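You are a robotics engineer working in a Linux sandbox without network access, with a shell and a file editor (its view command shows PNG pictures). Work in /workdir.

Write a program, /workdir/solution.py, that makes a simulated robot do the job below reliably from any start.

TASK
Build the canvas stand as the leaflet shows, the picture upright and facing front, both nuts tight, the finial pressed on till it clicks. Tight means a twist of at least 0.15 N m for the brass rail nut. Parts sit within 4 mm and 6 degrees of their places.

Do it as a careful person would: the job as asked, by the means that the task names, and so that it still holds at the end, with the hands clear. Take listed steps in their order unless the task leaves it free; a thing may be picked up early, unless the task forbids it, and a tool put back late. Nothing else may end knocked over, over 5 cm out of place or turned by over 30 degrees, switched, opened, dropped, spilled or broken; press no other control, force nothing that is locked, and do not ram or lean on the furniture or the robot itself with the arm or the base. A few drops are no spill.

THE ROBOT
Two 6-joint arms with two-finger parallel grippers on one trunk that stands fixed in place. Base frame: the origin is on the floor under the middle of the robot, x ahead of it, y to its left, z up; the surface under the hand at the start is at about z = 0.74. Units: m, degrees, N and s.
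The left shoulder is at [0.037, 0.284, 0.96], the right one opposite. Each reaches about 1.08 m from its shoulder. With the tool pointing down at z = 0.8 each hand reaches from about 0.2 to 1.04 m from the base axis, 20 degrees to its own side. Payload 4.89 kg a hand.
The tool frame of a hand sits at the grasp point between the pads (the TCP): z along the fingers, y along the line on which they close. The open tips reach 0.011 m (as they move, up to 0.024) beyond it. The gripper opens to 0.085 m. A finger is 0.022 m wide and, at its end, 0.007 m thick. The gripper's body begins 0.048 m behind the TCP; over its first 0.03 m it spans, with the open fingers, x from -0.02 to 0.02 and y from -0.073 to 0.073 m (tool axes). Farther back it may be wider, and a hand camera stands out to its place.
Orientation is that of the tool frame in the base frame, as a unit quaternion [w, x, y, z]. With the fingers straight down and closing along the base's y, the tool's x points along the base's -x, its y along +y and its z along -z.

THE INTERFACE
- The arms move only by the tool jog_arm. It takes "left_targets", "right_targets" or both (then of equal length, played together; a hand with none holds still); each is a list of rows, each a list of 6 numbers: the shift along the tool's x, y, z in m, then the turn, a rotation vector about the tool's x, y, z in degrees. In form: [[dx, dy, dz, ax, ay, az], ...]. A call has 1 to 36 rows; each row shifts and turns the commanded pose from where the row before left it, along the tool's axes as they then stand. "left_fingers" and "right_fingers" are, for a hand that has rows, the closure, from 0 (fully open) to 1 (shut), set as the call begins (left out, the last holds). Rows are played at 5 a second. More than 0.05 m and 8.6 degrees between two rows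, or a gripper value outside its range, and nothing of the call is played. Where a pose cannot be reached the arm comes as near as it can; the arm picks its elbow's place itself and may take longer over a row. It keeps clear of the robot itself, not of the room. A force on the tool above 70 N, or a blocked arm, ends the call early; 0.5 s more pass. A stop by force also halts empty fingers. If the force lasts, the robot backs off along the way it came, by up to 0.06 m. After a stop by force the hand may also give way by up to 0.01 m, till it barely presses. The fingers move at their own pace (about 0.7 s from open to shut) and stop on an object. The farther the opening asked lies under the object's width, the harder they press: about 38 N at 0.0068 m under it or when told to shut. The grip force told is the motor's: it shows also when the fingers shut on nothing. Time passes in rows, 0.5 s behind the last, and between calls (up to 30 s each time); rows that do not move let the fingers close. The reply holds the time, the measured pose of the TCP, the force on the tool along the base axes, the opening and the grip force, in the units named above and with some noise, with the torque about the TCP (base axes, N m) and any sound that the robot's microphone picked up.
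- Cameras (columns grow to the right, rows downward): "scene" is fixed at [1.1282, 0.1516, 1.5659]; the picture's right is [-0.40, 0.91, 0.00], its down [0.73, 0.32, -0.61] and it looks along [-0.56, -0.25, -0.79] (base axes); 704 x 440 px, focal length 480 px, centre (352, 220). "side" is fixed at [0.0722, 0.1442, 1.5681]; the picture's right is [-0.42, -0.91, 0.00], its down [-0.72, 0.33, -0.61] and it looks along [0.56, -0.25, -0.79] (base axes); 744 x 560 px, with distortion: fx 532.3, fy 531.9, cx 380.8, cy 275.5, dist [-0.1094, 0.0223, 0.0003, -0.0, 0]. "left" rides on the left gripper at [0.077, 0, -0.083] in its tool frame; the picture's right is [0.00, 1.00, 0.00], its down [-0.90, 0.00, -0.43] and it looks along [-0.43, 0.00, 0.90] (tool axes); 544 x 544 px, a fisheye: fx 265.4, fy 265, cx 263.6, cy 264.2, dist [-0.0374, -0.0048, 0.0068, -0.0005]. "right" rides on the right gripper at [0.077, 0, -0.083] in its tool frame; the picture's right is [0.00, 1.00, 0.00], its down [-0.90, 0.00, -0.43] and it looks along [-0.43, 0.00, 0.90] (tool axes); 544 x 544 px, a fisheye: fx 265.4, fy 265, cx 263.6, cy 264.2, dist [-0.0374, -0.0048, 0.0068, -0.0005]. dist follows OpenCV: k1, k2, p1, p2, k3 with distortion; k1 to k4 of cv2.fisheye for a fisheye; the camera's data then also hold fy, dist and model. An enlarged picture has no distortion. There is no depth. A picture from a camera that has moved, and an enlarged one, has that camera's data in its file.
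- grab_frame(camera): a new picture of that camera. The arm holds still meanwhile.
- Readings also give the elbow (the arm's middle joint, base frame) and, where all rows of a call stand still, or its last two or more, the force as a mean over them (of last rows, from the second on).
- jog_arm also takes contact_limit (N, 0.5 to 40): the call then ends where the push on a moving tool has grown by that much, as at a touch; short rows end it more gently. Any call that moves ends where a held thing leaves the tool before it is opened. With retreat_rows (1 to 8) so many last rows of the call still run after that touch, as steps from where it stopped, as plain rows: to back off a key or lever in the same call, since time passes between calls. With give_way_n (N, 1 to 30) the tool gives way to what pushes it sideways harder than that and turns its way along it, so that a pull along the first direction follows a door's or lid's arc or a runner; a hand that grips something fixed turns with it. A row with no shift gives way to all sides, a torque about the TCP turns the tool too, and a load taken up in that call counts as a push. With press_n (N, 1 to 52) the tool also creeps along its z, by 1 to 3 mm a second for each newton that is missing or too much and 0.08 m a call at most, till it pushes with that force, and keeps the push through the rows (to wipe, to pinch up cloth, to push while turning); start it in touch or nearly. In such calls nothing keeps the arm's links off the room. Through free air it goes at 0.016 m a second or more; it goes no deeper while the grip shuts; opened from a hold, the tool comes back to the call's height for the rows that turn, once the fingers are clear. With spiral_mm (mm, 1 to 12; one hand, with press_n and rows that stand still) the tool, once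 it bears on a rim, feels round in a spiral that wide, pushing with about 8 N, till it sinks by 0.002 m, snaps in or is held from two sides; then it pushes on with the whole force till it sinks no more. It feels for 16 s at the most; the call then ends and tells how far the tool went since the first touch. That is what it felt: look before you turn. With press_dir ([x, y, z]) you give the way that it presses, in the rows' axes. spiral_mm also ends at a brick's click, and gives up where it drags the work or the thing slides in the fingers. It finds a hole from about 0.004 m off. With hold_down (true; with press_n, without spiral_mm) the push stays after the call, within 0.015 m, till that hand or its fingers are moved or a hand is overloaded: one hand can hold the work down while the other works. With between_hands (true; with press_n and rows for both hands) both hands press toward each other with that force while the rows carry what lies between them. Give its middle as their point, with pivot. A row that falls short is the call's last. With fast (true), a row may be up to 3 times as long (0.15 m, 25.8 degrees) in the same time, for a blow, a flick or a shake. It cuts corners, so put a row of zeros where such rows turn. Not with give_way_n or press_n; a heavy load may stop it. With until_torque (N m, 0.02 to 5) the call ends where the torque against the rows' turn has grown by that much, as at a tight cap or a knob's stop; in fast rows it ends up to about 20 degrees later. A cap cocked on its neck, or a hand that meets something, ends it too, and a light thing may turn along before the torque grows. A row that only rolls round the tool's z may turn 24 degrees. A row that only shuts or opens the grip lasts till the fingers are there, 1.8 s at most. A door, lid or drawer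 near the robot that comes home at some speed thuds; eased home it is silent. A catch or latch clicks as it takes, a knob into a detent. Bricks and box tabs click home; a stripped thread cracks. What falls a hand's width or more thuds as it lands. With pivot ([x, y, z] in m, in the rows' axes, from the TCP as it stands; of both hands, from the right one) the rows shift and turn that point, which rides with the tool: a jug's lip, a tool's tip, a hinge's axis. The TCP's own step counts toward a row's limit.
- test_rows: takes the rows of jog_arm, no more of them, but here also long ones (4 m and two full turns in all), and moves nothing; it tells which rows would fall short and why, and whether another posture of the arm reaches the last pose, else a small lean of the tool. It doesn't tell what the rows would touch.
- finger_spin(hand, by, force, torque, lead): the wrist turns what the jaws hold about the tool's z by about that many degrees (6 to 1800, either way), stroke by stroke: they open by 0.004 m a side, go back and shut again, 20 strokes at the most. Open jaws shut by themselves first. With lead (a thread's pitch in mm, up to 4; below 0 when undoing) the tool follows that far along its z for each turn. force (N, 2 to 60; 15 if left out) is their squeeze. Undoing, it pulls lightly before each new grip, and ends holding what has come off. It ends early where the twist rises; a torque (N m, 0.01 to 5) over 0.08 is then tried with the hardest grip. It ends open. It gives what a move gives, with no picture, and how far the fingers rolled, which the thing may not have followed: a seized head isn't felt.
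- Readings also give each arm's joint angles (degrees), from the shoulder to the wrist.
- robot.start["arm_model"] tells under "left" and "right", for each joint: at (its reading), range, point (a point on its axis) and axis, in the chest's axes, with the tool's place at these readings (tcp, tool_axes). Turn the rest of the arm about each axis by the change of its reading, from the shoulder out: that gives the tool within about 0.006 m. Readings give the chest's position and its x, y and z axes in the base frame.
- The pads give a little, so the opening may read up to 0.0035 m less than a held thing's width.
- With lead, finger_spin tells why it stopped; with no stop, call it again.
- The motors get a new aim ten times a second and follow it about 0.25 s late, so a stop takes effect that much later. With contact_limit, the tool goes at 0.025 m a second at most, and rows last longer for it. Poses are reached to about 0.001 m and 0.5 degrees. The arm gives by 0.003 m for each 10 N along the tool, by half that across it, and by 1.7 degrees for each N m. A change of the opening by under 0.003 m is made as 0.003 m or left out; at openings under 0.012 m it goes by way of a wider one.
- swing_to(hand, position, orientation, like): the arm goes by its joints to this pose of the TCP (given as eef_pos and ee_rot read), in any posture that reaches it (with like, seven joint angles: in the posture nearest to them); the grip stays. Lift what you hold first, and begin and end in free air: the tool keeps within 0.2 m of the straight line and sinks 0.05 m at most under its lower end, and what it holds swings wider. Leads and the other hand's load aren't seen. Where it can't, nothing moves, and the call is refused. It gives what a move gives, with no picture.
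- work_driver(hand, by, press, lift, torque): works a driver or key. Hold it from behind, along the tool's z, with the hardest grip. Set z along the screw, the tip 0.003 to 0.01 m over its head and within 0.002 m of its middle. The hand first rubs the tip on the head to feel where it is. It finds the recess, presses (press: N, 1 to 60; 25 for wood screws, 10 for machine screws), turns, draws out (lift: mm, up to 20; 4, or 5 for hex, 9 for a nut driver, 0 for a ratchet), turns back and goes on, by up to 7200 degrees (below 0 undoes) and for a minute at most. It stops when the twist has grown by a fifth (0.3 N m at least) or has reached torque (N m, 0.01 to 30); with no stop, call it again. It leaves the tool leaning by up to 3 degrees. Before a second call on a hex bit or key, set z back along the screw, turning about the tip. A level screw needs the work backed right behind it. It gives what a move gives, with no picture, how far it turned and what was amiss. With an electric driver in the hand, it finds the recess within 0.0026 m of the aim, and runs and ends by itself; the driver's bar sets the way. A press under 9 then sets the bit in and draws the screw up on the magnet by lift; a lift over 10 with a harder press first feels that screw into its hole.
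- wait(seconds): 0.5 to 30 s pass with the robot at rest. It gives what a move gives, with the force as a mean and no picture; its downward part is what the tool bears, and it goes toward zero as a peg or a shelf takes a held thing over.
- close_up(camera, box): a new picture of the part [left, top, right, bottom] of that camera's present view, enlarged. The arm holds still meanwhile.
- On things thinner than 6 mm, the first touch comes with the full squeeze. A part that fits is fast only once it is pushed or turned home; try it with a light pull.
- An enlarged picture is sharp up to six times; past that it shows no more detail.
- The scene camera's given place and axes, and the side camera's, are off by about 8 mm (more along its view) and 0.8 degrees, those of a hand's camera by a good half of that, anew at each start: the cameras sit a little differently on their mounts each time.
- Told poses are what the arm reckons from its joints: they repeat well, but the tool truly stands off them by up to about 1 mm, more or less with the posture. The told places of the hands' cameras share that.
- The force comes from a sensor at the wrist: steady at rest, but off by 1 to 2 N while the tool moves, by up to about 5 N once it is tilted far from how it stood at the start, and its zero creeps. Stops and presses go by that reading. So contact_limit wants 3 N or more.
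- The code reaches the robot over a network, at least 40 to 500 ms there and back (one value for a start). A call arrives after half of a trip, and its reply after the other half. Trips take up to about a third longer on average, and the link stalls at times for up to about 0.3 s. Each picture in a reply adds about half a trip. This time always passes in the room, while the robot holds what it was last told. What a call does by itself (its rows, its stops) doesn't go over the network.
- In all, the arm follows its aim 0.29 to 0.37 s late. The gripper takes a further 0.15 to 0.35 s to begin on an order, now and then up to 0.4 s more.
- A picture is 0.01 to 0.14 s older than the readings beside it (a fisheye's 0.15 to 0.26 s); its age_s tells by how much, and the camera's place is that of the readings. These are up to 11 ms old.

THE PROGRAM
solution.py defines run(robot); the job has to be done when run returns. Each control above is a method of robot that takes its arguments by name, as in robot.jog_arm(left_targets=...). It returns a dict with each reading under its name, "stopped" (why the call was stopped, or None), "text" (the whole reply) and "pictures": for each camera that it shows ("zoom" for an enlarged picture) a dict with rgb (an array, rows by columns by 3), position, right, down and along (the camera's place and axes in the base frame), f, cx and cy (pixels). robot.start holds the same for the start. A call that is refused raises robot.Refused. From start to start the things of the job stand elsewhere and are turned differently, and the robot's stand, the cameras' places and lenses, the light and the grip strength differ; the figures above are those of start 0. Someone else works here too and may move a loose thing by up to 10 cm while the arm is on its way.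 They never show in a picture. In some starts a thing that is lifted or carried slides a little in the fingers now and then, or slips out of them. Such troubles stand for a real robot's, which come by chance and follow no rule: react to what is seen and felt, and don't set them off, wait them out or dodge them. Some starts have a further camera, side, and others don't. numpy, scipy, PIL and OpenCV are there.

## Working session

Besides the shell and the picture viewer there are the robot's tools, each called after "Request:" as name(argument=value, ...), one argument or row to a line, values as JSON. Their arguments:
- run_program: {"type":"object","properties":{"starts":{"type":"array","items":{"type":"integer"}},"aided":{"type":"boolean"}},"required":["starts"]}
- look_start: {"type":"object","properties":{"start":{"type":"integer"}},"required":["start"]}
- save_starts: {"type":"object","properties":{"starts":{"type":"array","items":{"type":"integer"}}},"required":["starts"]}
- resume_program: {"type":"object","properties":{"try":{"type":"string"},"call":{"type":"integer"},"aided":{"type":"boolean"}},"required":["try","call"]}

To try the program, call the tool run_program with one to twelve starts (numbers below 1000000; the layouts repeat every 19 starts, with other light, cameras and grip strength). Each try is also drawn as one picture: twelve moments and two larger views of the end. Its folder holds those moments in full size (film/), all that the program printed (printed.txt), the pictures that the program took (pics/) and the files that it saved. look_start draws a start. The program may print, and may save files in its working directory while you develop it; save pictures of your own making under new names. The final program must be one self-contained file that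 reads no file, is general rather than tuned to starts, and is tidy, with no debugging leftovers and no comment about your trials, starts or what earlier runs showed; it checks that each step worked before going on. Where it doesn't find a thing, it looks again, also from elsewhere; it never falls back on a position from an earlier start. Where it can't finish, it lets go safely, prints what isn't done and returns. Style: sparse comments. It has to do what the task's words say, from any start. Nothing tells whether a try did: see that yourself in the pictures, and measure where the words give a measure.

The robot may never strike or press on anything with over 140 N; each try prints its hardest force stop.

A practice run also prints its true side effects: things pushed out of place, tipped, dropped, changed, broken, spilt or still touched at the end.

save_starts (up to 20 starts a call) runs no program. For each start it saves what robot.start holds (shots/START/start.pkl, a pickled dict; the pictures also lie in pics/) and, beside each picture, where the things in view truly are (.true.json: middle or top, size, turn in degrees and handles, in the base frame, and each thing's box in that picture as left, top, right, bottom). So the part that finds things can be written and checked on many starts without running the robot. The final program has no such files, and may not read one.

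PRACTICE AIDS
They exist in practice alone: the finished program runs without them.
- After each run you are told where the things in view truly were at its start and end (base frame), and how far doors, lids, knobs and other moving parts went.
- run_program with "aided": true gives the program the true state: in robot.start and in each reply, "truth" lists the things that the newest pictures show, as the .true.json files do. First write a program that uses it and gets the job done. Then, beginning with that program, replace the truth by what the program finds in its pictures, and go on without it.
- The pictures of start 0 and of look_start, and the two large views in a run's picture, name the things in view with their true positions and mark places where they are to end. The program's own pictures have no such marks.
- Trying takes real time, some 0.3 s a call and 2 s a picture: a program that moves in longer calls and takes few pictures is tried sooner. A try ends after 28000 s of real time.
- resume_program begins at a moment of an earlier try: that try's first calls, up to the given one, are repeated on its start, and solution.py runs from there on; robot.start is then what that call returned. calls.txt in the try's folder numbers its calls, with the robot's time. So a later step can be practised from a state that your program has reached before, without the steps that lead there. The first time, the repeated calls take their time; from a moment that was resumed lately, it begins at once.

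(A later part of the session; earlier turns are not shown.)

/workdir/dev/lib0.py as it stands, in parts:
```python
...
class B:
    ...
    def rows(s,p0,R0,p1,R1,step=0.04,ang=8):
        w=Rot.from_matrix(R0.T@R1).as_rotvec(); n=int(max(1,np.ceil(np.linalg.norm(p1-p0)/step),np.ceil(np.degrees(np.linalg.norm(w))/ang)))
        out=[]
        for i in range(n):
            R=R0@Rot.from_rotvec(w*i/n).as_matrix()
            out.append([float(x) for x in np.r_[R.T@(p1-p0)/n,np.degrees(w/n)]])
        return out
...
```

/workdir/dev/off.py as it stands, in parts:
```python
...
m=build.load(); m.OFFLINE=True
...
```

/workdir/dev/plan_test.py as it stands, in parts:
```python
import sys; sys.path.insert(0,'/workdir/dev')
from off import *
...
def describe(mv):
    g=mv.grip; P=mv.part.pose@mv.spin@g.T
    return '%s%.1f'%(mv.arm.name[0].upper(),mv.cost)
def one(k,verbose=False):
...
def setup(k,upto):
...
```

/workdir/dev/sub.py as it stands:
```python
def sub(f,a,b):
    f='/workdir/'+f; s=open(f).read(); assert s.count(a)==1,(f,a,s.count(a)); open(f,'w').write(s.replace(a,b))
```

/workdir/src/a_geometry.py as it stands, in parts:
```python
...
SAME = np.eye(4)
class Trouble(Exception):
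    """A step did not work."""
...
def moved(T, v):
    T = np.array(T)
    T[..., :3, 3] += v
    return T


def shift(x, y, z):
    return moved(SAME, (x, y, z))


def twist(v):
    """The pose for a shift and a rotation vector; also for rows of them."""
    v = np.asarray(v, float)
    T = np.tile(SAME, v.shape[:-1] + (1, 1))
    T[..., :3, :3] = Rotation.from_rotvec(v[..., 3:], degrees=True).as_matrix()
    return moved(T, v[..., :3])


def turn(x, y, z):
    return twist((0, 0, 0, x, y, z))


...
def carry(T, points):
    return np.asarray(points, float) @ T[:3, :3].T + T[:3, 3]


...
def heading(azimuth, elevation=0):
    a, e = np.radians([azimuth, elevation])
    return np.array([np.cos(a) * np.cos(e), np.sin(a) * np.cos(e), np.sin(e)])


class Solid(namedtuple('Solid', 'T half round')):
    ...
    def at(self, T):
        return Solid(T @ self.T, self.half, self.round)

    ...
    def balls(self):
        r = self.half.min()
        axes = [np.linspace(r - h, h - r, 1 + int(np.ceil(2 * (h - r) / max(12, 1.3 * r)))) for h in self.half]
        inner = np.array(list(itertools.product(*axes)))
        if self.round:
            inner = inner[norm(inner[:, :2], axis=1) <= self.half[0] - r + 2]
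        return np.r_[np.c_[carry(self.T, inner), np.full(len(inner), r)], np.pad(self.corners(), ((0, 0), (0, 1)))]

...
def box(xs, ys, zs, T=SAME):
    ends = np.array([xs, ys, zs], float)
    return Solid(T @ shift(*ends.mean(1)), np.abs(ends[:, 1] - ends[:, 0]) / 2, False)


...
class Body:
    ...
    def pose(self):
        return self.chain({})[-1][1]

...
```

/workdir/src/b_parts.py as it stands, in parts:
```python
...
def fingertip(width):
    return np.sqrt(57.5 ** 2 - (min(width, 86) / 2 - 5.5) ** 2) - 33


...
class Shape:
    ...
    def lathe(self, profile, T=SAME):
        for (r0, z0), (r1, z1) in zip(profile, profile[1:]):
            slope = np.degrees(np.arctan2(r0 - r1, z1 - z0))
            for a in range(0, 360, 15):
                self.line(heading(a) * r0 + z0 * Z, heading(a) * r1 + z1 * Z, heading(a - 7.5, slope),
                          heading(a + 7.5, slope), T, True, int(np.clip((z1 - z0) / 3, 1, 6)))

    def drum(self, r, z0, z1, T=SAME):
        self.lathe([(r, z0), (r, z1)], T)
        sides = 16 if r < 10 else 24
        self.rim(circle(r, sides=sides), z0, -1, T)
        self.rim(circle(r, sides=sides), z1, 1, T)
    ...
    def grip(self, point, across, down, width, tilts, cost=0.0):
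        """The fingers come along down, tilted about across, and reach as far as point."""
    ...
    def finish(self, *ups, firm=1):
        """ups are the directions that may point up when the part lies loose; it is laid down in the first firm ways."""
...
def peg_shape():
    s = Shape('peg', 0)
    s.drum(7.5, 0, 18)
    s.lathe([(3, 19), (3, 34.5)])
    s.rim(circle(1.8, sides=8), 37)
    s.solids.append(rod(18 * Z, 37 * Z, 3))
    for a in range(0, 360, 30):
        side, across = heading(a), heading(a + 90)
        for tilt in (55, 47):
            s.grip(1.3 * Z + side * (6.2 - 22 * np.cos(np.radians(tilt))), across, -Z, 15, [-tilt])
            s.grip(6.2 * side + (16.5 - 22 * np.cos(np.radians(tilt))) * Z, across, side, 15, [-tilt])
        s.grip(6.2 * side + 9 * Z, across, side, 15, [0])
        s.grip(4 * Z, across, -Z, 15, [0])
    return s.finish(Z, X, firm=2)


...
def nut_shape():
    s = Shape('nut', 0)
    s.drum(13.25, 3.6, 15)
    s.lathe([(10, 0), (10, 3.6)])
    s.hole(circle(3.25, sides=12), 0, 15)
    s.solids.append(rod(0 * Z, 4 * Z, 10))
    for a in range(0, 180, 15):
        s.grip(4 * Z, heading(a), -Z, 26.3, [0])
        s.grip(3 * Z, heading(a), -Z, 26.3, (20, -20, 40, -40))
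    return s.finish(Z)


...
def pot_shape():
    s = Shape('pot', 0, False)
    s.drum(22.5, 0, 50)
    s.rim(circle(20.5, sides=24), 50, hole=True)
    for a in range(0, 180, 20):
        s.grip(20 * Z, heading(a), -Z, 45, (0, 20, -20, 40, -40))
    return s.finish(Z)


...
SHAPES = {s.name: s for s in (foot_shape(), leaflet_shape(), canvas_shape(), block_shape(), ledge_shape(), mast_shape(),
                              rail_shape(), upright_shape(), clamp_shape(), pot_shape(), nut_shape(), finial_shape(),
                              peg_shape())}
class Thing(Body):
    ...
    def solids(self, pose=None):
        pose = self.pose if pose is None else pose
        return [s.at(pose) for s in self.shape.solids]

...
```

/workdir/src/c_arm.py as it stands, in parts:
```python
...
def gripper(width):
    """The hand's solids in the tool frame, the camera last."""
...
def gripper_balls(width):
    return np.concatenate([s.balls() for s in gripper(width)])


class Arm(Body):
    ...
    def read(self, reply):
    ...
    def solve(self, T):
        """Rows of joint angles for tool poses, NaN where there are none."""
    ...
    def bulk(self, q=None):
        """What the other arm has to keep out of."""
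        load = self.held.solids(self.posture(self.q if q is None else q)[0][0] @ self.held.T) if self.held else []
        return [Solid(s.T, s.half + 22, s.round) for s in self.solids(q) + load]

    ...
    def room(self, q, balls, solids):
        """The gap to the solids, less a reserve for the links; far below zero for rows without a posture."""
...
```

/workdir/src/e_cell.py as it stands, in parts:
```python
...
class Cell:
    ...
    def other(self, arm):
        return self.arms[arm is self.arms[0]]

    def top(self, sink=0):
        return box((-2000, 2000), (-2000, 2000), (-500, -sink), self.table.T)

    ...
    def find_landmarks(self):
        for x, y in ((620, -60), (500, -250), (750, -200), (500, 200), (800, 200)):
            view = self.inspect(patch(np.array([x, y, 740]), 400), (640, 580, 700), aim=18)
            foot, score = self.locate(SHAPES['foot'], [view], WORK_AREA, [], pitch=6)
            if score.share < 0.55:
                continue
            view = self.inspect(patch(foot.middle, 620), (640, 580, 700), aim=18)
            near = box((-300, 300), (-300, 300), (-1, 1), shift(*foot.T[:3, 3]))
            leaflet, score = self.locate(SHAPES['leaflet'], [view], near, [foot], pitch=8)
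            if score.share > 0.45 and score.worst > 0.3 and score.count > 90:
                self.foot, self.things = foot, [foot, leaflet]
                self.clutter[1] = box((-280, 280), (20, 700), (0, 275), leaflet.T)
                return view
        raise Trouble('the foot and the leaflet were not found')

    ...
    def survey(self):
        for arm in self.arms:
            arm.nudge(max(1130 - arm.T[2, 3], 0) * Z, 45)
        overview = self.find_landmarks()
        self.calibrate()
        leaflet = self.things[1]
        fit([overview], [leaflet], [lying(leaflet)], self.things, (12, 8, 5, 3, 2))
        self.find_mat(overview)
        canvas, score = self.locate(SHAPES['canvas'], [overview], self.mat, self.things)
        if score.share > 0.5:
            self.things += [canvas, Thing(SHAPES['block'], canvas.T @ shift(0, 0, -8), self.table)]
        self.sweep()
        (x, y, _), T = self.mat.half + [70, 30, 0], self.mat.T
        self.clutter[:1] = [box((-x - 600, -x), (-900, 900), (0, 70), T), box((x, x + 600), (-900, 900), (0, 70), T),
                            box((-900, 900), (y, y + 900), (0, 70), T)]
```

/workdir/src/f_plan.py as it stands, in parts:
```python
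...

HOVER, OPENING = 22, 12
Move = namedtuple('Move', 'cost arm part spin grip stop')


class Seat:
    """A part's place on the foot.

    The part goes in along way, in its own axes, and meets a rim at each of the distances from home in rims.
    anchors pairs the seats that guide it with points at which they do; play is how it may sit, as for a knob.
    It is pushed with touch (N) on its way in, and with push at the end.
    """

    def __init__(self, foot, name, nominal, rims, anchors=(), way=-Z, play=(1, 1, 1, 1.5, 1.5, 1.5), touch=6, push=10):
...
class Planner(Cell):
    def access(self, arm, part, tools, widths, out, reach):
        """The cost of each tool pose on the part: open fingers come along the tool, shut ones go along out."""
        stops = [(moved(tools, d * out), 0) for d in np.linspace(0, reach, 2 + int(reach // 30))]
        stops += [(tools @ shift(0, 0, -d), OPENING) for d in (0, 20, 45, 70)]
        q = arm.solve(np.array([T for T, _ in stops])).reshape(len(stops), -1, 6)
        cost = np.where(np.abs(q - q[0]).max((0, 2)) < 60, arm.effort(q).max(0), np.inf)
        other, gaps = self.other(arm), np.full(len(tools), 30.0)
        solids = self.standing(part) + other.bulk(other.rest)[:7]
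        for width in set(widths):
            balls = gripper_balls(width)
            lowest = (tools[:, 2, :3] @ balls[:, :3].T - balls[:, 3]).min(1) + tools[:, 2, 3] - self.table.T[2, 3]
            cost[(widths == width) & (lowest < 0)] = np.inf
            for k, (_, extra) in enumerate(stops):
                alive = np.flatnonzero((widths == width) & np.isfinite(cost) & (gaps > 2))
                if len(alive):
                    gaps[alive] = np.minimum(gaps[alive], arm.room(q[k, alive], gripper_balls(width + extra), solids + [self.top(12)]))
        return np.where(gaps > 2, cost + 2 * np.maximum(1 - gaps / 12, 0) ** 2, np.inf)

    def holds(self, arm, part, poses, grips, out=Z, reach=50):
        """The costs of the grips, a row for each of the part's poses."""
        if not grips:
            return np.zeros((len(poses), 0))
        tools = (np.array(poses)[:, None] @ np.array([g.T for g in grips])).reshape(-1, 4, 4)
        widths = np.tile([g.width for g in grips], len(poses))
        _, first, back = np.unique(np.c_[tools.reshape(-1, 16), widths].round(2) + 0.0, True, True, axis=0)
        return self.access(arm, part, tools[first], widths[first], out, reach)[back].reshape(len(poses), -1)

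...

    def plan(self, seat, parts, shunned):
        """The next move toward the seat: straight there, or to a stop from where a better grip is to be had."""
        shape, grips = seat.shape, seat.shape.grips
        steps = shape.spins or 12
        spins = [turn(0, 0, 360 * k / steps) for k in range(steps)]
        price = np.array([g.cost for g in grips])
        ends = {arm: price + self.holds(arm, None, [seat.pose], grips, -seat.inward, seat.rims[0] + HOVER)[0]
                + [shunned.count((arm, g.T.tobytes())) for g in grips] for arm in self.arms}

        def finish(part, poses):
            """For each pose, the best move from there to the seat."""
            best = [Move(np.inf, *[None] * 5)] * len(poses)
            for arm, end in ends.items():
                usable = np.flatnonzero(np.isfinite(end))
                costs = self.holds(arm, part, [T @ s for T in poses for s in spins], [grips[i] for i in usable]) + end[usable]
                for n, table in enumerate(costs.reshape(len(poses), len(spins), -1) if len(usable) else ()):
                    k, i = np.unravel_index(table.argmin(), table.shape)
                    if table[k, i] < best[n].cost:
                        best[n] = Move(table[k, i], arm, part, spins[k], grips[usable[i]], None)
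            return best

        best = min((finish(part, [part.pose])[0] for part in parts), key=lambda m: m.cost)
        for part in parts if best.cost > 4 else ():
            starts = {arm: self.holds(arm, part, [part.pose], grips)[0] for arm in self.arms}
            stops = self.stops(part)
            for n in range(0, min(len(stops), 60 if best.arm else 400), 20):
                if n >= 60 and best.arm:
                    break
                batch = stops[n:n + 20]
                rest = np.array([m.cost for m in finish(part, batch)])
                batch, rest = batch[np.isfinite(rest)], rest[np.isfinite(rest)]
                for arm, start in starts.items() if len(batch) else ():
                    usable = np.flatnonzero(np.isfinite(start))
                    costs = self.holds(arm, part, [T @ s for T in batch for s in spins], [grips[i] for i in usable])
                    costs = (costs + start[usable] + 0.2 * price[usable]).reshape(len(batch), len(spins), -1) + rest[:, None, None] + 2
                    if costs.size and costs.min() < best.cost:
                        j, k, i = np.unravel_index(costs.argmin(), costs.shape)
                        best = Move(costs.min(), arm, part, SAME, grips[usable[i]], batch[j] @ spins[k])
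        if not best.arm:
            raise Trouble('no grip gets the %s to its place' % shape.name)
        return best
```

```bash
cd /workdir && cat > /tmp/e.py <<'E'
import sys; sys.path.insert(0,'/workdir/dev')
from sub import sub
s=open('/workdir/src/b_parts.py').read()
a=s.index("    for a in range(0, 360, 30):\n        side, across"); b=s.index("    return s.finish(Z, X, firm=2)")
s=s[:a]+'''    for a in range(0, 360, 15):
        side, across = heading(a), heading(a + 90)
        for tilt in (55, 47):
            s.grip(1.3 * Z + side * (6.2 - 22 * np.cos(np.radians(tilt))), across, -Z, 15, [-tilt])
        for tilt, cost in ((0, 0), (15, 0), (30, 0.6), (45, 0.3), (55, 0.3)):
            corner = 11 * min(tilt / 30, 1)
            s.grip(6.2 * side + (15.2 - (11 + corner) * np.cos(np.radians(tilt))) * Z, across, side, 15, [-tilt], cost)
'''+s[b:]
open('/workdir/src/b_parts.py','w').write(s)
sub('src/f_plan.py',"steps = shape.spins or 12","steps = shape.spins or 24")
sub('src/b_parts.py',"for a in range(0, 180, 20):\n        s.grip(20 * Z","for a in range(0, 180, 15):\n        s.grip(20 * Z")
E
python3 /tmp/e.py
cat > /tmp/a.py <<'E'
import sys; sys.path.insert(0,'/workdir/dev')
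from plan_test import *
for k in (0,10,14):
  c,seats=setup(k,2); G=m.SHAPES['peg'].grips
  for s in seats[2:4]:
    for a in c.arms:
      e=c.holds(a,None,[s.pose],G,-s.inward,41)[0]
      print(k,a.name,[(i%14,i//14*15,round(e[i],1)) for i in np.flatnonzero(np.isfinite(e))])
for i in range(0,14,2): print(i,m.carry(G[i].T,[(11,0,m.fingertip(15)),(-11,0,m.fingertip(15))]).round(1).tolist(),G[i].T[:3,2].round(2).tolist(),G[i].T[:3,0].round(2).tolist())
E
python3 /tmp/a.py | sed 's/np.int64//g;s/np.float64//g;s/((/(/g;s/), (/,/g'
```

```text
0 left [(12,210,1.2),13,210,1.2),10,225,1.2),11,225,1.2),12,225,1.2),13,225,1.2),8,240,1.8),9,240,1.8),10,240,1.2),11,240,1.2),12,240,1.2),13,240,1.2),8,255,1.2),9,255,1.2),10,255,1.2),11,255,1.2),12,255,1.2),13,255,1.2),8,270,1.2),10,270,1.2),11,270,1.2),12,270,1.2),13,270,1.2),6,285,1.3),7,285,1.2),8,285,1.2),9,285,1.2),10,285,1.2),11,285,1.2),12,285,1.2),13,285,1.2),6,300,1.2),7,300,1.2),8,300,1.2),9,300,1.2),10,300,1.2),11,300,1.2),12,300,1.2),13,300,1.2),6,315,1.2),8,315,1.2),9,315,1.2),10,315,1.2),11,315,1.2),12,315,1.2),13,315,1.2))]
0 right [(6,240,1.2),7,240,1.2),8,240,1.2),9,240,1.2),10,240,1.2),11,240,1.2),12,240,1.2),6,255,1.3),7,255,1.2),8,255,1.2),9,255,1.2),10,255,1.2),11,255,1.2),12,255,1.2),8,270,1.2),10,270,1.2),12,270,1.2),6,285,1.3),7,285,1.2),8,285,1.2),9,285,1.2),10,285,1.2),12,285,1.3))]
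0 left [(12,210,1.4),13,210,1.4),6,225,1.4),8,225,1.2),9,225,1.2),10,225,1.2),11,225,1.2),12,225,1.2),13,225,1.2),6,240,1.2),7,240,1.2),8,240,1.2),9,240,1.2),10,240,1.2),11,240,1.2),12,240,1.2),13,240,1.2),6,255,1.3),7,255,1.2),8,255,1.2),9,255,1.2),10,255,1.2),11,255,1.2),12,255,1.2),13,255,1.2),8,270,1.2),10,270,1.2),11,270,1.2),12,270,1.2),13,270,1.2),6,285,1.3),7,285,1.2),8,285,1.2),9,285,1.2),10,285,1.2),11,285,1.2),12,285,1.2),13,285,1.2),6,300,1.2),7,300,1.2),8,300,1.2),9,300,1.2),10,300,1.2),11,300,1.2),12,300,1.2),13,300,1.2),10,315,1.2),11,315,1.2),12,315,1.2),13,315,1.2),10,330,1.3),12,330,1.2))]
0 right [(12,210,1.4),13,210,1.4),6,225,1.2),8,225,1.2),9,225,1.2),10,225,1.2),11,225,1.2),12,225,1.2),13,225,1.2),6,240,1.2),7,240,1.2),8,240,1.2),9,240,1.2),10,240,1.2),11,240,1.2),12,240,1.2),6,255,1.3),7,255,1.2),8,255,1.2),9,255,1.2),10,255,1.2),11,255,1.2),12,255,1.2),8,270,1.2),10,270,1.2),12,270,1.2),6,285,1.3),7,285,1.2),8,285,1.2),9,285,1.2),10,285,1.2),12,285,1.2),6,300,1.2),7,300,1.2),8,300,1.2),10,300,1.2))]
10 left [(12,240,1.2),13,240,1.2),10,255,1.2),11,255,1.2),12,255,1.2),13,255,1.2),8,270,1.2),10,270,1.2),11,270,1.2),12,270,1.2),13,270,1.2),6,285,1.3),7,285,1.2),8,285,1.2),9,285,1.2),10,285,1.2),11,285,1.2),12,285,1.2),13,285,1.2),6,300,1.2),7,300,1.2),8,300,1.2),9,300,1.2),10,300,1.2),11,300,1.2),12,300,1.2),13,300,1.2),6,315,1.2),8,315,1.2),9,315,1.2),10,315,1.2),11,315,1.2),12,315,1.2),13,315,1.2),12,330,1.4),13,330,1.4))]
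10 right [(6,255,1.3),7,255,1.2),8,255,1.8),9,255,1.8),8,270,1.2),10,270,1.2),12,270,1.2),6,285,1.3),7,285,1.2),8,285,1.2),9,285,1.2),10,285,1.2),12,285,1.2))]
10 left [(12,210,1.4),13,210,1.4),8,225,1.2),9,225,1.2),10,225,1.2),11,225,1.2),12,225,1.2),13,225,1.2),6,240,1.4),7,240,1.4),8,240,1.2),9,240,1.2),10,240,1.2),11,240,1.2),12,240,1.2),13,240,1.2),6,255,1.3),7,255,1.2),8,255,1.2),9,255,1.2),10,255,1.2),11,255,1.2),12,255,1.2),13,255,1.2),8,270,1.2),10,270,1.2),11,270,1.2),12,270,1.2),13,270,1.2),6,285,1.3),7,285,1.2),8,285,1.2),9,285,1.2),10,285,1.2),11,285,1.2),12,285,1.2),13,285,1.2),6,300,1.2),7,300,1.2),8,300,1.2),9,300,1.2),10,300,1.2),11,300,1.2),12,300,1.2),13,300,1.2),6,315,1.2),7,315,1.2),8,315,1.2),9,315,1.2),10,315,1.2),11,315,1.2),12,315,1.2),13,315,1.2),12,330,1.2),13,330,1.2))]
10 right [(6,225,1.2),8,225,1.3),9,225,1.3),10,225,1.8),11,225,1.8),12,225,1.8),13,225,1.8),6,240,1.2),7,240,1.2),8,240,1.2),9,240,1.2),10,240,1.2),11,240,1.2),12,240,1.2),6,255,1.3),7,255,1.2),8,255,1.2),9,255,1.2),10,255,1.2),11,255,1.2),12,255,1.2),8,270,1.2),10,270,1.2),12,270,1.2),6,285,1.3),7,285,1.2),8,285,1.2),9,285,1.2),10,285,1.2),12,285,1.2),6,300,1.2),7,300,1.2),8,300,1.2),10,300,1.2))]
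14 left [(6,240,1.2),7,240,1.2),8,240,1.2),6,255,1.3),7,255,1.2),8,255,1.2),9,255,1.2),10,255,1.2),8,270,1.2),10,270,1.2),11,270,1.2),6,285,1.3),7,285,1.2),8,285,1.2),9,285,1.2),10,285,1.2),11,285,1.2),6,300,1.2),7,300,1.2),8,300,1.2),9,300,1.2),10,300,1.2),11,300,1.2),6,315,1.2))]
14 right [(6,285,1.3),7,285,1.2),6,300,1.2),7,300,1.2),6,315,1.2))]
14 left [(8,240,1.2),10,240,1.2),6,255,1.3),7,255,1.2),8,255,1.2),9,255,1.2),10,255,1.2),8,270,1.2),10,270,1.6),11,270,1.6),6,285,1.3),7,285,1.2))]
14 right [(6,285,1.3),7,285,1.2),8,285,1.2),9,285,1.2),8,300,1.2),9,300,1.2))]
0 [[-6.4, 0.0, 1.3], [6.2, -0.0, 19.3]] [0.82, -0.0, -0.57] [-0.57, 0.0, -0.82]
2 [[-8.8, 0.0, 1.3], [6.2, -0.0, 17.4]] [0.73, -0.0, -0.68] [-0.68, 0.0, -0.73]
4 [[6.2, 0.0, -6.8], [6.2, 0.0, 15.2]] [1.0, 0.0, 0.0] [0.0, 0.0, -1.0]
6 [[6.2, 0.0, -6.1], [0.5, 0.0, 15.2]] [0.97, 0.0, 0.26] [0.26, 0.0, -0.97]
8 [[6.2, 0.0, -3.9], [-4.8, 0.0, 15.2]] [0.87, 0.0, 0.5] [0.5, 0.0, -0.87]
10 [[6.2, 0.0, -0.4], [-9.4, 0.0, 15.2]] [0.71, 0.0, 0.71] [0.71, 0.0, -0.71]
12 [[6.2, 0.0, 2.6], [-11.8, 0.0, 15.2]] [0.57, 0.0, 0.82] [0.82, 0.0, -0.57]
```

```bash
cd /workdir && cat > /tmp/e.py <<'E'
import sys; sys.path.insert(0,'/workdir/dev')
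from sub import sub
sub('src/c_arm.py',"    return np.concatenate([s.balls() for s in gripper(width)])","""    \"\"\"Balls that fill the hand, with a reserve everywhere but at the fingers' ends.\"\"\"
    return np.concatenate([s.balls() + [0, 0, 0, 3 * (s.T[2, 3] < -20)] for s in gripper(width)])""")
E
python3 /tmp/e.py; (python3 dev/plan_test.py 0 1 2 3 4 5 6 7 8 9 > /tmp/p1.txt &  python3 dev/plan_test.py 10 11 12 13 14 34 16 17 18 > /tmp/p2.txt; wait); cat /tmp/p1.txt /tmp/p2.txt
```

```text
0 upr:L1.0 upr:L3.9>L1.0 peg:L3.8>L1.6 peg:L4.1>L1.9 led:L3.6>R0.5 rai:R0.3 nut:R1.1 nut:R1.6 mas:R2.6>L0.3 can:R1.1 cla:R0.5 pot:L0.0 fin:R0.4 13s
1 upr:R2.2>L0.0 upr:L2.5>R0.0 peg:L3.8>L1.6 peg:L3.8>R1.6 led:R0.5 rai:FAIL nut:R1.6 nut:R1.6 mas:R2.6>L0.3 can:R1.1 cla:R0.5 pot:L0.0 fin:R0.8 23s
2 upr:L0.4 upr:L1.7 peg:L3.8>L1.6 peg:L4.0>L1.6 led:R1.2 rai:R0.0 nut:R1.6 nut:L0.9 mas:L2.0 can:R1.6 cla:R0.5 pot:L0.0 fin:R0.8 8s
3 upr:L0.9 upr:L0.4 peg:L3.8>L1.6 peg:L3.8>L1.6 led:L1.6 rai:L2.2 nut:L0.9 nut:L0.9 mas:L2.5>L0.3 can:L1.1 cla:L0.5 pot:L0.4 fin:L0.2 11s
4 upr:L0.4 upr:L1.2 peg:L3.8>L1.6 peg:L3.8>R1.6 led:R0.5 rai:FAIL nut:R1.5 nut:R1.6 mas:R2.6>L0.3 can:R2.0 cla:R1.7 pot:L0.0 fin:R0.8 30s
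5 upr:L0.9 upr:FAIL peg:L3.8>R1.6 peg:L3.8>L1.6 led:R0.5 rai:R0.3 nut:R1.3 nut:L0.9 mas:R2.8>L0.3 can:R1.6 cla:R0.9 pot:L0.0 fin:R0.2 13s
6 upr:L0.7 upr:L2.4>L0.0 peg:L3.8>L1.6 peg:L3.8>L1.6 led:L0.5 rai:FAIL nut:R1.2 nut:L0.9 mas:L2.7>L0.3 can:L1.1 cla:R0.6 pot:L0.0 fin:R0.2 17s
7 upr:L5.0>L0.8 upr:L2.1>L0.0 peg:L4.1>L1.8 peg:L4.1>L1.8 led:L1.2 rai:L3.2 nut:R1.6 nut:L0.9 mas:L2.6>L0.3 can:L1.1 cla:L0.9 pot:L0.0 fin:R0.8 10s
8 upr:L0.7 upr:L1.0 peg:L3.8>L1.6 peg:L3.8>L1.6 led:L0.5 rai:L1.8 nut:R1.6 nut:L0.9 mas:L2.6>L0.3 can:L1.1 cla:R0.7 pot:L0.0 fin:R0.8 11s
9 upr:L2.3 upr:L2.1 peg:L3.8>L1.6 peg:L4.1>L1.6 led:R0.8 rai:L1.7 nut:L1.6 nut:L0.9 mas:R2.6>L0.3 can:R1.1 cla:R0.5 pot:L0.0 fin:R0.2 9s
10 upr:FAIL upr:L5.2>L2.3 peg:L4.6>L1.6 peg:L5.1>R1.6 led:R0.5 rai:FAIL nut:R1.4 nut:L1.6 mas:L4.8>L1.3 can:R1.1 cla:R0.5 pot:L0.0 fin:R0.8 23s
11 upr:L3.3 upr:R2.5>L0.0 peg:L4.0>L1.6 peg:L4.4>L1.6 led:R0.7 rai:FAIL nut:R1.5 nut:L1.1 mas:FAIL can:R1.1 cla:R0.5 pot:L0.0 fin:R0.2 19s
12 upr:L0.8 upr:L0.4 peg:L3.8>L1.6 peg:L3.8>L1.6 led:L0.5 rai:L2.7 nut:R1.4 nut:L0.9 mas:L2.3 can:L1.2 cla:R1.3 pot:L0.0 fin:L0.8 8s
13 upr:L1.5 upr:FAIL peg:L3.8>L1.6 peg:L4.9>L1.6 led:L1.2 rai:FAIL nut:R1.6 nut:L0.9 mas:L2.9>L0.3 can:L1.1 cla:L0.5 pot:L0.0 fin:R0.2 16s
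14 upr:L5.2>L1.7 upr:L2.7>L0.3 peg:L4.1>L1.9 peg:L4.7>L2.4 led:L0.5 rai:L3.1 nut:L0.9 nut:L0.9 mas:L3.5>R0.9 can:L1.1 cla:R0.5 pot:FAIL fin:L0.2 12s
34 upr:L1.7 upr:L0.9 peg:L3.8>L1.6 peg:L4.6>L1.6 led:L0.5 rai:R0.6 nut:R0.9 nut:L0.9 mas:L1.8 can:L1.3 cla:R1.0 pot:L0.0 fin:L0.8 8s
16 upr:L0.6 upr:R2.4>L0.0 peg:L5.8>R3.6 peg:L3.8>R1.6 led:R0.5 rai:FAIL nut:L1.6 nut:L1.0 mas:FAIL can:R1.1 cla:L0.7 pot:L0.0 fin:R0.2 19s
17 upr:FAIL upr:L3.4>L0.3 peg:L4.0>L1.8 peg:L5.0>L2.8 led:L0.5 rai:L1.2 nut:L0.9 nut:L0.9 mas:R2.8>L0.6 can:L1.1 cla:R0.6 pot:FAIL fin:L0.8 9s
18 upr:L2.7>L0.2 upr:FAIL peg:L3.8>L1.6 peg:L4.9>L1.6 led:L0.5 rai:FAIL nut:R1.6 nut:L0.9 mas:L2.7>L0.3 can:L1.1 cla:R0.5 pot:L0.0 fin:R0.2 19s
```

```bash
cd /workdir && cat >> dev/plan_test.py <<'E'
def why(c,part,pose,G,out=m.Z,reach=50,top=3):
    tools=pose@np.array([g.T for g in G]); res=[]
    named=[(n,[s]) for n,s in zip(('robot','neck','wall'),m.ROBOT)]+[('clutter%d'%i,[s.at(c.table.T)]) for i,s in enumerate(c.clutter)]+[(t.shape.name,t.solids()) for t in c.things if t is not part]+[('table',[c.top(12)])]
    for a in c.arms:
        o=c.other(a); nm=named+[('other',o.bulk(o.rest)[:7])]; allS=[s for _,ss in nm for s in ss]; rows=[]
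        for g,T in zip(G,tools):
            stops=[(m.moved(T,d*out),0) for d in np.linspace(0,reach,3)]+[(T@m.shift(0,0,-d),m.OPENING) for d in (0,20,45,70)]
            q=a.solve(np.array([s for s,_ in stops]))
            b=m.gripper_balls(g.width)
            if not np.isfinite(q).all() or (m.carry(T,b[:,:3])[:,2]-b[:,3]).min()<740: continue
            gp=[a.room(qq,m.gripper_balls(g.width+e),allS)[0] for qq,(_,e) in zip(q,stops)]; k=int(np.argmin(gp))
            rows.append((gp[k],k,g,q[k],stops[k][1],T))
        rows.sort(key=lambda r:-r[0]); print('  ',a.name,len(rows),'in reach')
        for gp,k,g,q,e,T in rows[:top]:
            bl=min((a.room(q,m.gripper_balls(g.width+e),ss)[0],n) for n,ss in [('self',[])]+nm)
            print('      %.1f stop %d'%(gp,k),bl[1],'w',g.width,g.T[:3,3].round(),'z',T[:3,2].round(1).tolist())
E
cat > /tmp/a.py <<'E'
import sys; sys.path.insert(0,'/workdir/dev')
from plan_test import *
for k,name,upto in ((1,'rail',5),(10,'rail',5),(13,'rail',5),(11,'mast',8),(16,'mast',8),(5,'upright',0),(10,'upright',0),(13,'upright',0),(17,'upright',0),(18,'upright',0)):
    c,seats=setup(k,upto)
    for p in c.things:
        if p.shape.name==name: print(k,name,p.middle,'foot',c.foot.T[:2,3]); why(c,p,p.pose,p.shape.grips,top=1)
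for k in (14,17):
    c,seats=setup(k,11); s=seats[11]; print(k,'pot'); why(c,None,s.pose,s.shape.grips,reach=30)
E
python3 /tmp/a.py
```

```text
1 rail [ 983. -246.  747.] foot [ 653. -158.]
   left 0 in reach
   right 24 in reach
      -73.4 stop 0 clutter3 w 28 [-51.   0.  28.] z [0.0, 0.3, -1.0]
10 rail [1029. -136.  747.] foot [ 700. -120.]
   left 0 in reach
   right 0 in reach
13 rail [962.   3. 747.] foot [653.   1.]
   left 0 in reach
   right 12 in reach
      -105.8 stop 0 clutter3 w 28 [27.  0. 28.] z [0.1, 0.5, -0.9]
11 mast [ 925. -168.  746.] foot [ 664. -110.]
   left 0 in reach
   right 50 in reach
      -29.8 stop 0 clutter3 w 22 [  0. -20. 100.] z [0.0, -0.0, -1.0]
16 mast [ 909. -180.  746.] foot [ 626. -125.]
   left 0 in reach
   right 54 in reach
      -0.1 stop 0 clutter3 w 22 [  0. -20. 100.] z [-0.0, -0.0, -1.0]
5 upright [ 693. -161.  747.] foot [ 556. -176.]
   left 34 in reach
      0.9 stop 3 foot w 18 [  0. -20. 126.] z [0.0, -0.7, -0.7]
   right 56 in reach
      0.9 stop 3 foot w 18 [  0. -20. 126.] z [0.0, -0.7, -0.7]
5 upright [744. -92. 747.] foot [ 556. -176.]
   left 36 in reach
      14.0 stop 0 table w 18 [  0. -22. 157.] z [0.0, -0.5, -0.9]
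   right 56 in reach
      14.0 stop 0 table w 18 [  0. -22. 132.] z [0.0, -0.5, -0.9]
10 upright [ 862. -113.  747.] foot [ 700. -120.]
   left 14 in reach
      1.1 stop 3 upright w 18 [  0. -20.  81.] z [0.0, -0.7, -0.7]
   right 44 in reach
      0.8 stop 3 upright w 18 [  0. -19.  90.] z [0.0, -0.0, -1.0]
10 upright [ 900. -105.  747.] foot [ 700. -120.]
   left 4 in reach
      1.4 stop 3 upright w 18 [  0. -20.  81.] z [0.0, -0.7, -0.7]
   right 34 in reach
      0.3 stop 3 upright w 18 [  0. -19. 110.] z [0.0, -0.0, -1.0]
13 upright [850.  -5. 747.] foot [653.   1.]
   left 30 in reach
      1.5 stop 3 mast w 18 [  0. -20. 126.] z [0.0, -0.7, -0.7]
   right 34 in reach
      -4.2 stop 0 clutter3 w 18 [  0. -21. 159.] z [0.0, -0.3, -1.0]
13 upright [809.  41. 747.] foot [653.   1.]
   left 42 in reach
      5.3 stop 3 upright w 18 [  0. -20. 151.] z [-0.0, -0.7, -0.7]
   right 36 in reach
      4.3 stop 3 upright w 18 [  0. -19. 135.] z [-0.0, -0.0, -1.0]
17 upright [800. -55. 747.] foot [609. -83.]
   left 32 in reach
      -0.4 stop 3 upright w 18 [  0. -20.  81.] z [0.0, -0.7, -0.7]
   right 46 in reach
      -0.5 stop 3 upright w 18 [  0. -21.  89.] z [0.0, -0.3, -1.0]
17 upright [763. -39. 747.] foot [609. -83.]
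   left 38 in reach
      0.1 stop 3 upright w 18 [  0. -20.  81.] z [0.0, -0.7, -0.7]
   right 52 in reach
      0.1 stop 3 upright w 18 [  0. -21.  89.] z [0.0, -0.3, -1.0]
18 upright [800.  -5. 747.] foot [663. -15.]
   left 36 in reach
      1.4 stop 3 foot w 18 [  0. -20.  81.] z [0.0, -0.7, -0.7]
   right 42 in reach
      1.0 stop 3 foot w 18 [  0. -19.  90.] z [0.0, -0.0, -1.0]
18 upright [859.   9. 747.] foot [663. -15.]
   left 30 in reach
      10.1 stop 3 mast w 18 [  0. -20.  81.] z [-0.0, -0.7, -0.7]
   right 32 in reach
      -13.2 stop 0 clutter3 w 18 [  0. -19. 135.] z [-0.0, -0.0, -1.0]
14 pot
   left 101 in reach
      -14.0 stop 3 ledge w 45 [-6.  0. 44.] z [0.6, 0.0, -0.8]
      -14.0 stop 3 ledge w 45 [-6.  0. 44.] z [0.6, 0.0, -0.8]
      -14.9 stop 3 ledge w 45 [-1.  0. 44.] z [0.3, -0.2, -0.9]
   right 114 in reach
      -10.4 stop 0 clutter3 w 45 [ 1. -0. 44.] z [-0.3, 0.1, -0.9]
      -10.4 stop 0 clutter3 w 45 [ 1. -0. 44.] z [-0.3, 0.1, -0.9]
      -13.2 stop 3 ledge w 45 [ 1. -0. 44.] z [-0.3, -0.0, -0.9]
17 pot
   left 100 in reach
      -14.0 stop 3 ledge w 45 [-6.  0. 44.] z [0.6, -0.0, -0.8]
      -14.0 stop 3 ledge w 45 [-6.  0. 44.] z [0.6, -0.0, -0.8]
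      -14.9 stop 3 ledge w 45 [-1.  0. 44.] z [0.3, -0.2, -0.9]
   right 113 in reach
      -13.2 stop 3 ledge w 45 [ 1. -0. 44.] z [-0.3, 0.0, -0.9]
      -13.2 stop 3 ledge w 45 [ 1. -0. 44.] z [-0.3, 0.0, -0.9]
      -13.3 stop 0 canvas w 45 [-0.  0. 44.] z [0.2, -0.3, -0.9]
```

```bash
cd /workdir && cat > /tmp/e.py <<'E'
import sys; sys.path.insert(0,'/workdir/dev')
from sub import sub
sub('src/e_cell.py',"box((-280, 280), (20, 700), (0, 275), leaflet.T)","box((-230, 300), (110, 350), (0, 270), leaflet.T)")
sub('src/e_cell.py','''        (x, y, _), T = self.mat.half + [70, 30, 0], self.mat.T
        self.clutter[:1] = [box((-x - 600, -x), (-900, 900), (0, 70), T), box((x, x + 600), (-900, 900), (0, 70), T),
                            box((-900, 900), (y, y + 900), (0, 70), T)]
''','''        self.fence()

    def fence(self):
        """Off the mat there may be other work: low near it, and tall farther out."""
        (x, y, _), T = self.mat.half + [60, 30, 0], self.mat.T
        self.clutter[:1] = [box((-x - 600, -x), (-900, 900), (0, 70), T), box((x, x + 600), (-900, 900), (0, 70), T),
                            box((-900, 900), (y, y + 900), (0, 110), T), box((-x - 900, -x - 130), (-900, 900), (0, 270), T)]
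''')
sub('src/f_plan.py',"HOVER, OPENING = 22, 12","HOVER, OPENING, SKEWS = 22, 8, (0, 9, -9)")
sub('src/f_plan.py',"'cost arm part spin grip stop'","'cost arm part spin grip skew stop'")
sub('src/f_plan.py','''class Seat:''','''def skewed(tools, widths, skew):
    """The tool poses leant sideways, which reaches farther; the fingers square the part as they shut."""
    tips = tools[:, :3, 3] + 22 * tools[:, :3, 2]
    R = twist(np.c_[0 * tips, skew * np.cross(Z, tools[:, :3, 1])])
    return moved(R @ moved(tools, -tips), tips + np.outer(widths / 2 + 11, Z) * abs(np.radians(skew)))


class Seat:''')
s=open('/workdir/src/f_plan.py').read()
a=s.index("    def plan(self"); 
s=s[:a]+'''    def plan(self, seat, parts, shunned):
        """The next move toward the seat: straight there, or to a stop from where a better grip is to be had."""
        shape, grips = seat.shape, seat.shape.grips
        steps = shape.spins or 24
        spins = [turn(0, 0, 360 * k / steps) for k in range(steps)]
        prices = {arm: np.array([g.cost + shunned.count((arm, id(g))) for g in grips]) for arm in self.arms}
        ends = {arm: prices[arm] + self.holds(arm, None, [seat.pose], grips, -seat.inward, seat.rims[0] + HOVER)[0]
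                for arm in self.arms}

        def cheapest(part, poses, others, skew=0):
            """For each pose, the cheapest grip there, counting each arm's costs for the grips elsewhere."""
            best = [Move(np.inf, *[None] * 6)] * len(poses)
            for arm, other in others.items():
                usable = np.flatnonzero(np.isfinite(other))
                if len(usable):
                    costs = self.holds(arm, part, [T @ s for T in poses for s in spins], [grips[i] for i in usable], skew=skew)
                    for n, table in enumerate(costs.reshape(len(poses), steps, -1) + other[usable]):
                        k, i = np.unravel_index(table.argmin(), table.shape)
                        if table[k, i] < best[n].cost:
                            best[n] = Move(table[k, i], arm, part, spins[k], grips[usable[i]], skew, None)
            return best

        best = min((cheapest(part, [part.pose], ends, skew)[0] for part in parts for skew in SKEWS), key=lambda m: m.cost)
        for part in parts:
            if best.cost < 4:
                break
            starts = {arm: np.concatenate([self.holds(arm, part, [part.pose], grips, skew=s) for s in SKEWS]) for arm in self.arms}
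            firsts = {arm: starts[arm].min(0) + 0.3 * prices[arm] for arm in self.arms}
            stops = self.stops(part) if np.isfinite(list(firsts.values())).any() else []
            for n in range(0, min(len(stops), 400), 20):
                if n >= 60 and best.arm:
                    break
                batch = stops[n:n + 20]
                for stop, there, on in zip(batch, cheapest(part, batch, firsts), cheapest(part, batch, ends)):
                    if there.cost + on.cost + 2 < best.cost:
                        column = [g is there.grip for g in grips].index(True)
                        best = there._replace(cost=there.cost + on.cost + 2, spin=SAME, stop=stop @ there.spin,
                                              skew=SKEWS[starts[there.arm][:, column].argmin()])
        if not best.arm:
            raise Trouble('no grip gets the %s to its place' % shape.name)
        return best
'''
open('/workdir/src/f_plan.py','w').write(s)
sub('src/f_plan.py',"grips, out=Z, reach=50):","grips, out=Z, reach=50, skew=0):")
sub('src/f_plan.py','''        if not grips:
            return np.zeros((len(poses), 0))
''','')
sub('src/f_plan.py',"return self.access(arm, part, tools[first], widths[first], out, reach)[back].reshape(len(poses), -1)",
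"""costs = self.access(arm, part, skewed(tools[first], widths[first], skew), widths[first], out, reach)
        return costs[back].reshape(len(poses), -1) + abs(skew) / 3""")
sub('src/f_plan.py',"np.isfinite(cost) & (gaps > 2))","np.isfinite(cost) & (gaps > 1))")
sub('src/f_plan.py',"np.where(gaps > 2, cost + 2 * np.maximum(1 - gaps / 12, 0) ** 2, np.inf)","np.where(gaps > 1, cost + 3 / np.maximum(gaps, 1), np.inf)")
s=open('/workdir/dev/plan_test.py').read()
import re
s=re.sub(r"    \(x,y,_\),T=c.mat.half.*\n    c.clutter=.*\n","    c.clutter[1]=m.box((-230,300),(110,350),(0,270),c.things[1].T); c.fence()\n",s)
s=s.replace("return '%s%.1f'%(mv.arm.name[0].upper(),mv.cost)","return '%s%.1f%s'%(mv.arm.name[0].upper(),mv.cost,'s' if mv.skew else '')")
open('/workdir/dev/plan_test.py','w').write(s)
E
python3 /tmp/e.py; (python3 dev/plan_test.py 0 1 2 3 4 5 6 7 8 9 > /tmp/p1.txt &  python3 dev/plan_test.py 10 11 12 13 14 34 16 17 18 > /tmp/p2.txt; wait); cat /tmp/p1.txt /tmp/p2.txt
```

```text
0 upr:L1.4 upr:L4.4>L1.3 peg:L4.5>L1.8 peg:R4.5>R1.8 led:L3.9>R0.9 rai:R0.6 nut:R1.1 nut:R1.6 mas:R3.5>L0.6 can:R1.5 cla:R0.8 pot:L0.4 fin:R0.7 32s
1 upr:R3.4>L0.5 upr:L3.5>R0.5 peg:L4.5>L1.8 peg:L4.5>R1.8 led:R0.9 rai:FAIL nut:R1.6 nut:R1.6 mas:R3.4>L0.6 can:R1.5 cla:R0.8 pot:L0.4 fin:R1.1 30s
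2 upr:L0.7 upr:L1.7 peg:R4.5>R1.8 peg:L4.7>L1.8 led:R1.1 rai:R1.5 nut:R1.6 nut:L0.9 mas:L2.5 can:R2.0 cla:R0.9 pot:L0.4 fin:R1.1 24s
3 upr:L0.9 upr:L0.7 peg:L4.5>L1.8 peg:L4.5>L1.8 led:L1.9 rai:L3.7s nut:L0.9 nut:L0.9 mas:L3.4>L0.6 can:L1.5 cla:L0.8 pot:L0.7 fin:L0.6 25s
4 upr:L0.7 upr:L1.6 peg:L4.5>L1.8 peg:L4.5>R1.8 led:R0.8 rai:R5.0s nut:R1.3 nut:R1.6 mas:R3.4>L0.6 can:R2.4 cla:R1.9 pot:L0.4 fin:R1.1 50s
5 upr:L1.2 upr:L3.2 peg:R4.5>R1.8 peg:L4.5>R1.8 led:R1.0 rai:R0.4 nut:R1.2 nut:L0.9 mas:R3.7>L0.7 can:R1.9 cla:R1.2 pot:L0.4 fin:R0.6 32s
6 upr:L0.8 upr:L3.8s peg:L4.5>L1.8 peg:L4.5>L1.8 led:L0.8 rai:L5.2s nut:R1.2 nut:L0.9 mas:L3.7>L0.6 can:R1.5 cla:R0.9 pot:L0.4 fin:R0.6 36s
7 upr:L1.8 upr:L3.0>L0.3 peg:L4.7>L2.0 peg:L4.7>L2.0 led:L1.7 rai:L3.6 nut:R1.6 nut:L0.9 mas:L3.6>L0.6 can:R1.5 cla:R0.9 pot:L0.4 fin:R1.1 26s
8 upr:L1.0 upr:L1.4 peg:L4.5>L1.8 peg:L4.5>L1.8 led:R0.9 rai:L4.5s nut:R1.6 nut:L0.9 mas:R3.4>L0.6 can:R1.5 cla:R0.9 pot:L0.4 fin:L1.1 41s
9 upr:L1.8 upr:L2.3 peg:L4.5>L1.8 peg:L4.6>L1.8 led:R1.1 rai:L2.2 nut:L1.6 nut:L0.9 mas:R3.5>L0.6 can:R1.5 cla:R0.8 pot:L0.4 fin:R0.6 29s
10 upr:R4.1>L0.4 upr:L5.9>L2.7 peg:L5.3>L1.8 peg:L6.7>L1.8 led:R0.8 rai:FAIL nut:R1.2 nut:L1.6 mas:L5.6>L1.4 can:R1.5 cla:R0.8 pot:L0.4 fin:R1.0 24s
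11 upr:L3.4 upr:R3.2>L0.3 peg:L4.7>L1.8 peg:L5.9>L1.8 led:R0.8 rai:L7.1s nut:R1.3 nut:L1.1 mas:L7.4s>L1.0 can:R1.5 cla:R0.8 pot:L0.4 fin:R0.6 36s
12 upr:L0.8 upr:L0.7 peg:L4.5>L1.8 peg:L4.5>L1.8 led:L0.8 rai:R1.6 nut:R1.3 nut:L0.9 mas:L2.8 can:L1.6 cla:R1.0 pot:L0.4 fin:L1.1 25s
13 upr:L1.1 upr:L3.6>L0.3 peg:L4.5>L1.8 peg:L4.9>L1.8 led:L1.6 rai:FAIL nut:R1.5 nut:L0.9 mas:L3.9>L0.7 can:R1.5 cla:L0.8 pot:L0.4 fin:R0.6 23s
14 upr:L5.2>L1.9 upr:R3.4>L0.6 peg:L4.5>R1.8 peg:L5.0>R2.2 led:L0.9 rai:L5.1s nut:L0.9 nut:L0.9 mas:L4.3>R0.9 can:L1.5 cla:R0.8 pot:R1.3 fin:L0.6 34s
34 upr:L1.2 upr:L1.3 peg:L4.5>L1.8 peg:L4.9>L1.8 led:R0.8 rai:R0.5 nut:R1.0 nut:L0.9 mas:L2.3 can:L1.6 cla:R1.0 pot:L0.4 fin:L1.1 25s
16 upr:L0.9 upr:R3.2>L0.4 peg:L5.0>R2.2 peg:L4.5>R1.8 led:R0.9 rai:L6.9s>R0.3 nut:R1.6 nut:L1.0 mas:R3.7>L0.6 can:R1.5 cla:R0.9 pot:L0.4 fin:R0.6 38s
17 upr:L7.1>L2.1 upr:L3.3>L0.6 peg:L4.5>R1.8 peg:L4.9>R2.1 led:L0.8 rai:L1.2 nut:L0.9 nut:L1.0 mas:R3.7>L0.9 can:L1.5 cla:L0.9 pot:FAIL fin:L1.1 124s
18 upr:L2.0 upr:L3.1>L0.3 peg:L4.5>L1.8 peg:R5.0>L1.8 led:R1.0 rai:FAIL nut:R1.6 nut:L0.9 mas:L3.6>L0.6 can:L1.5 cla:R0.8 pot:L0.4 fin:R0.6 21s
```

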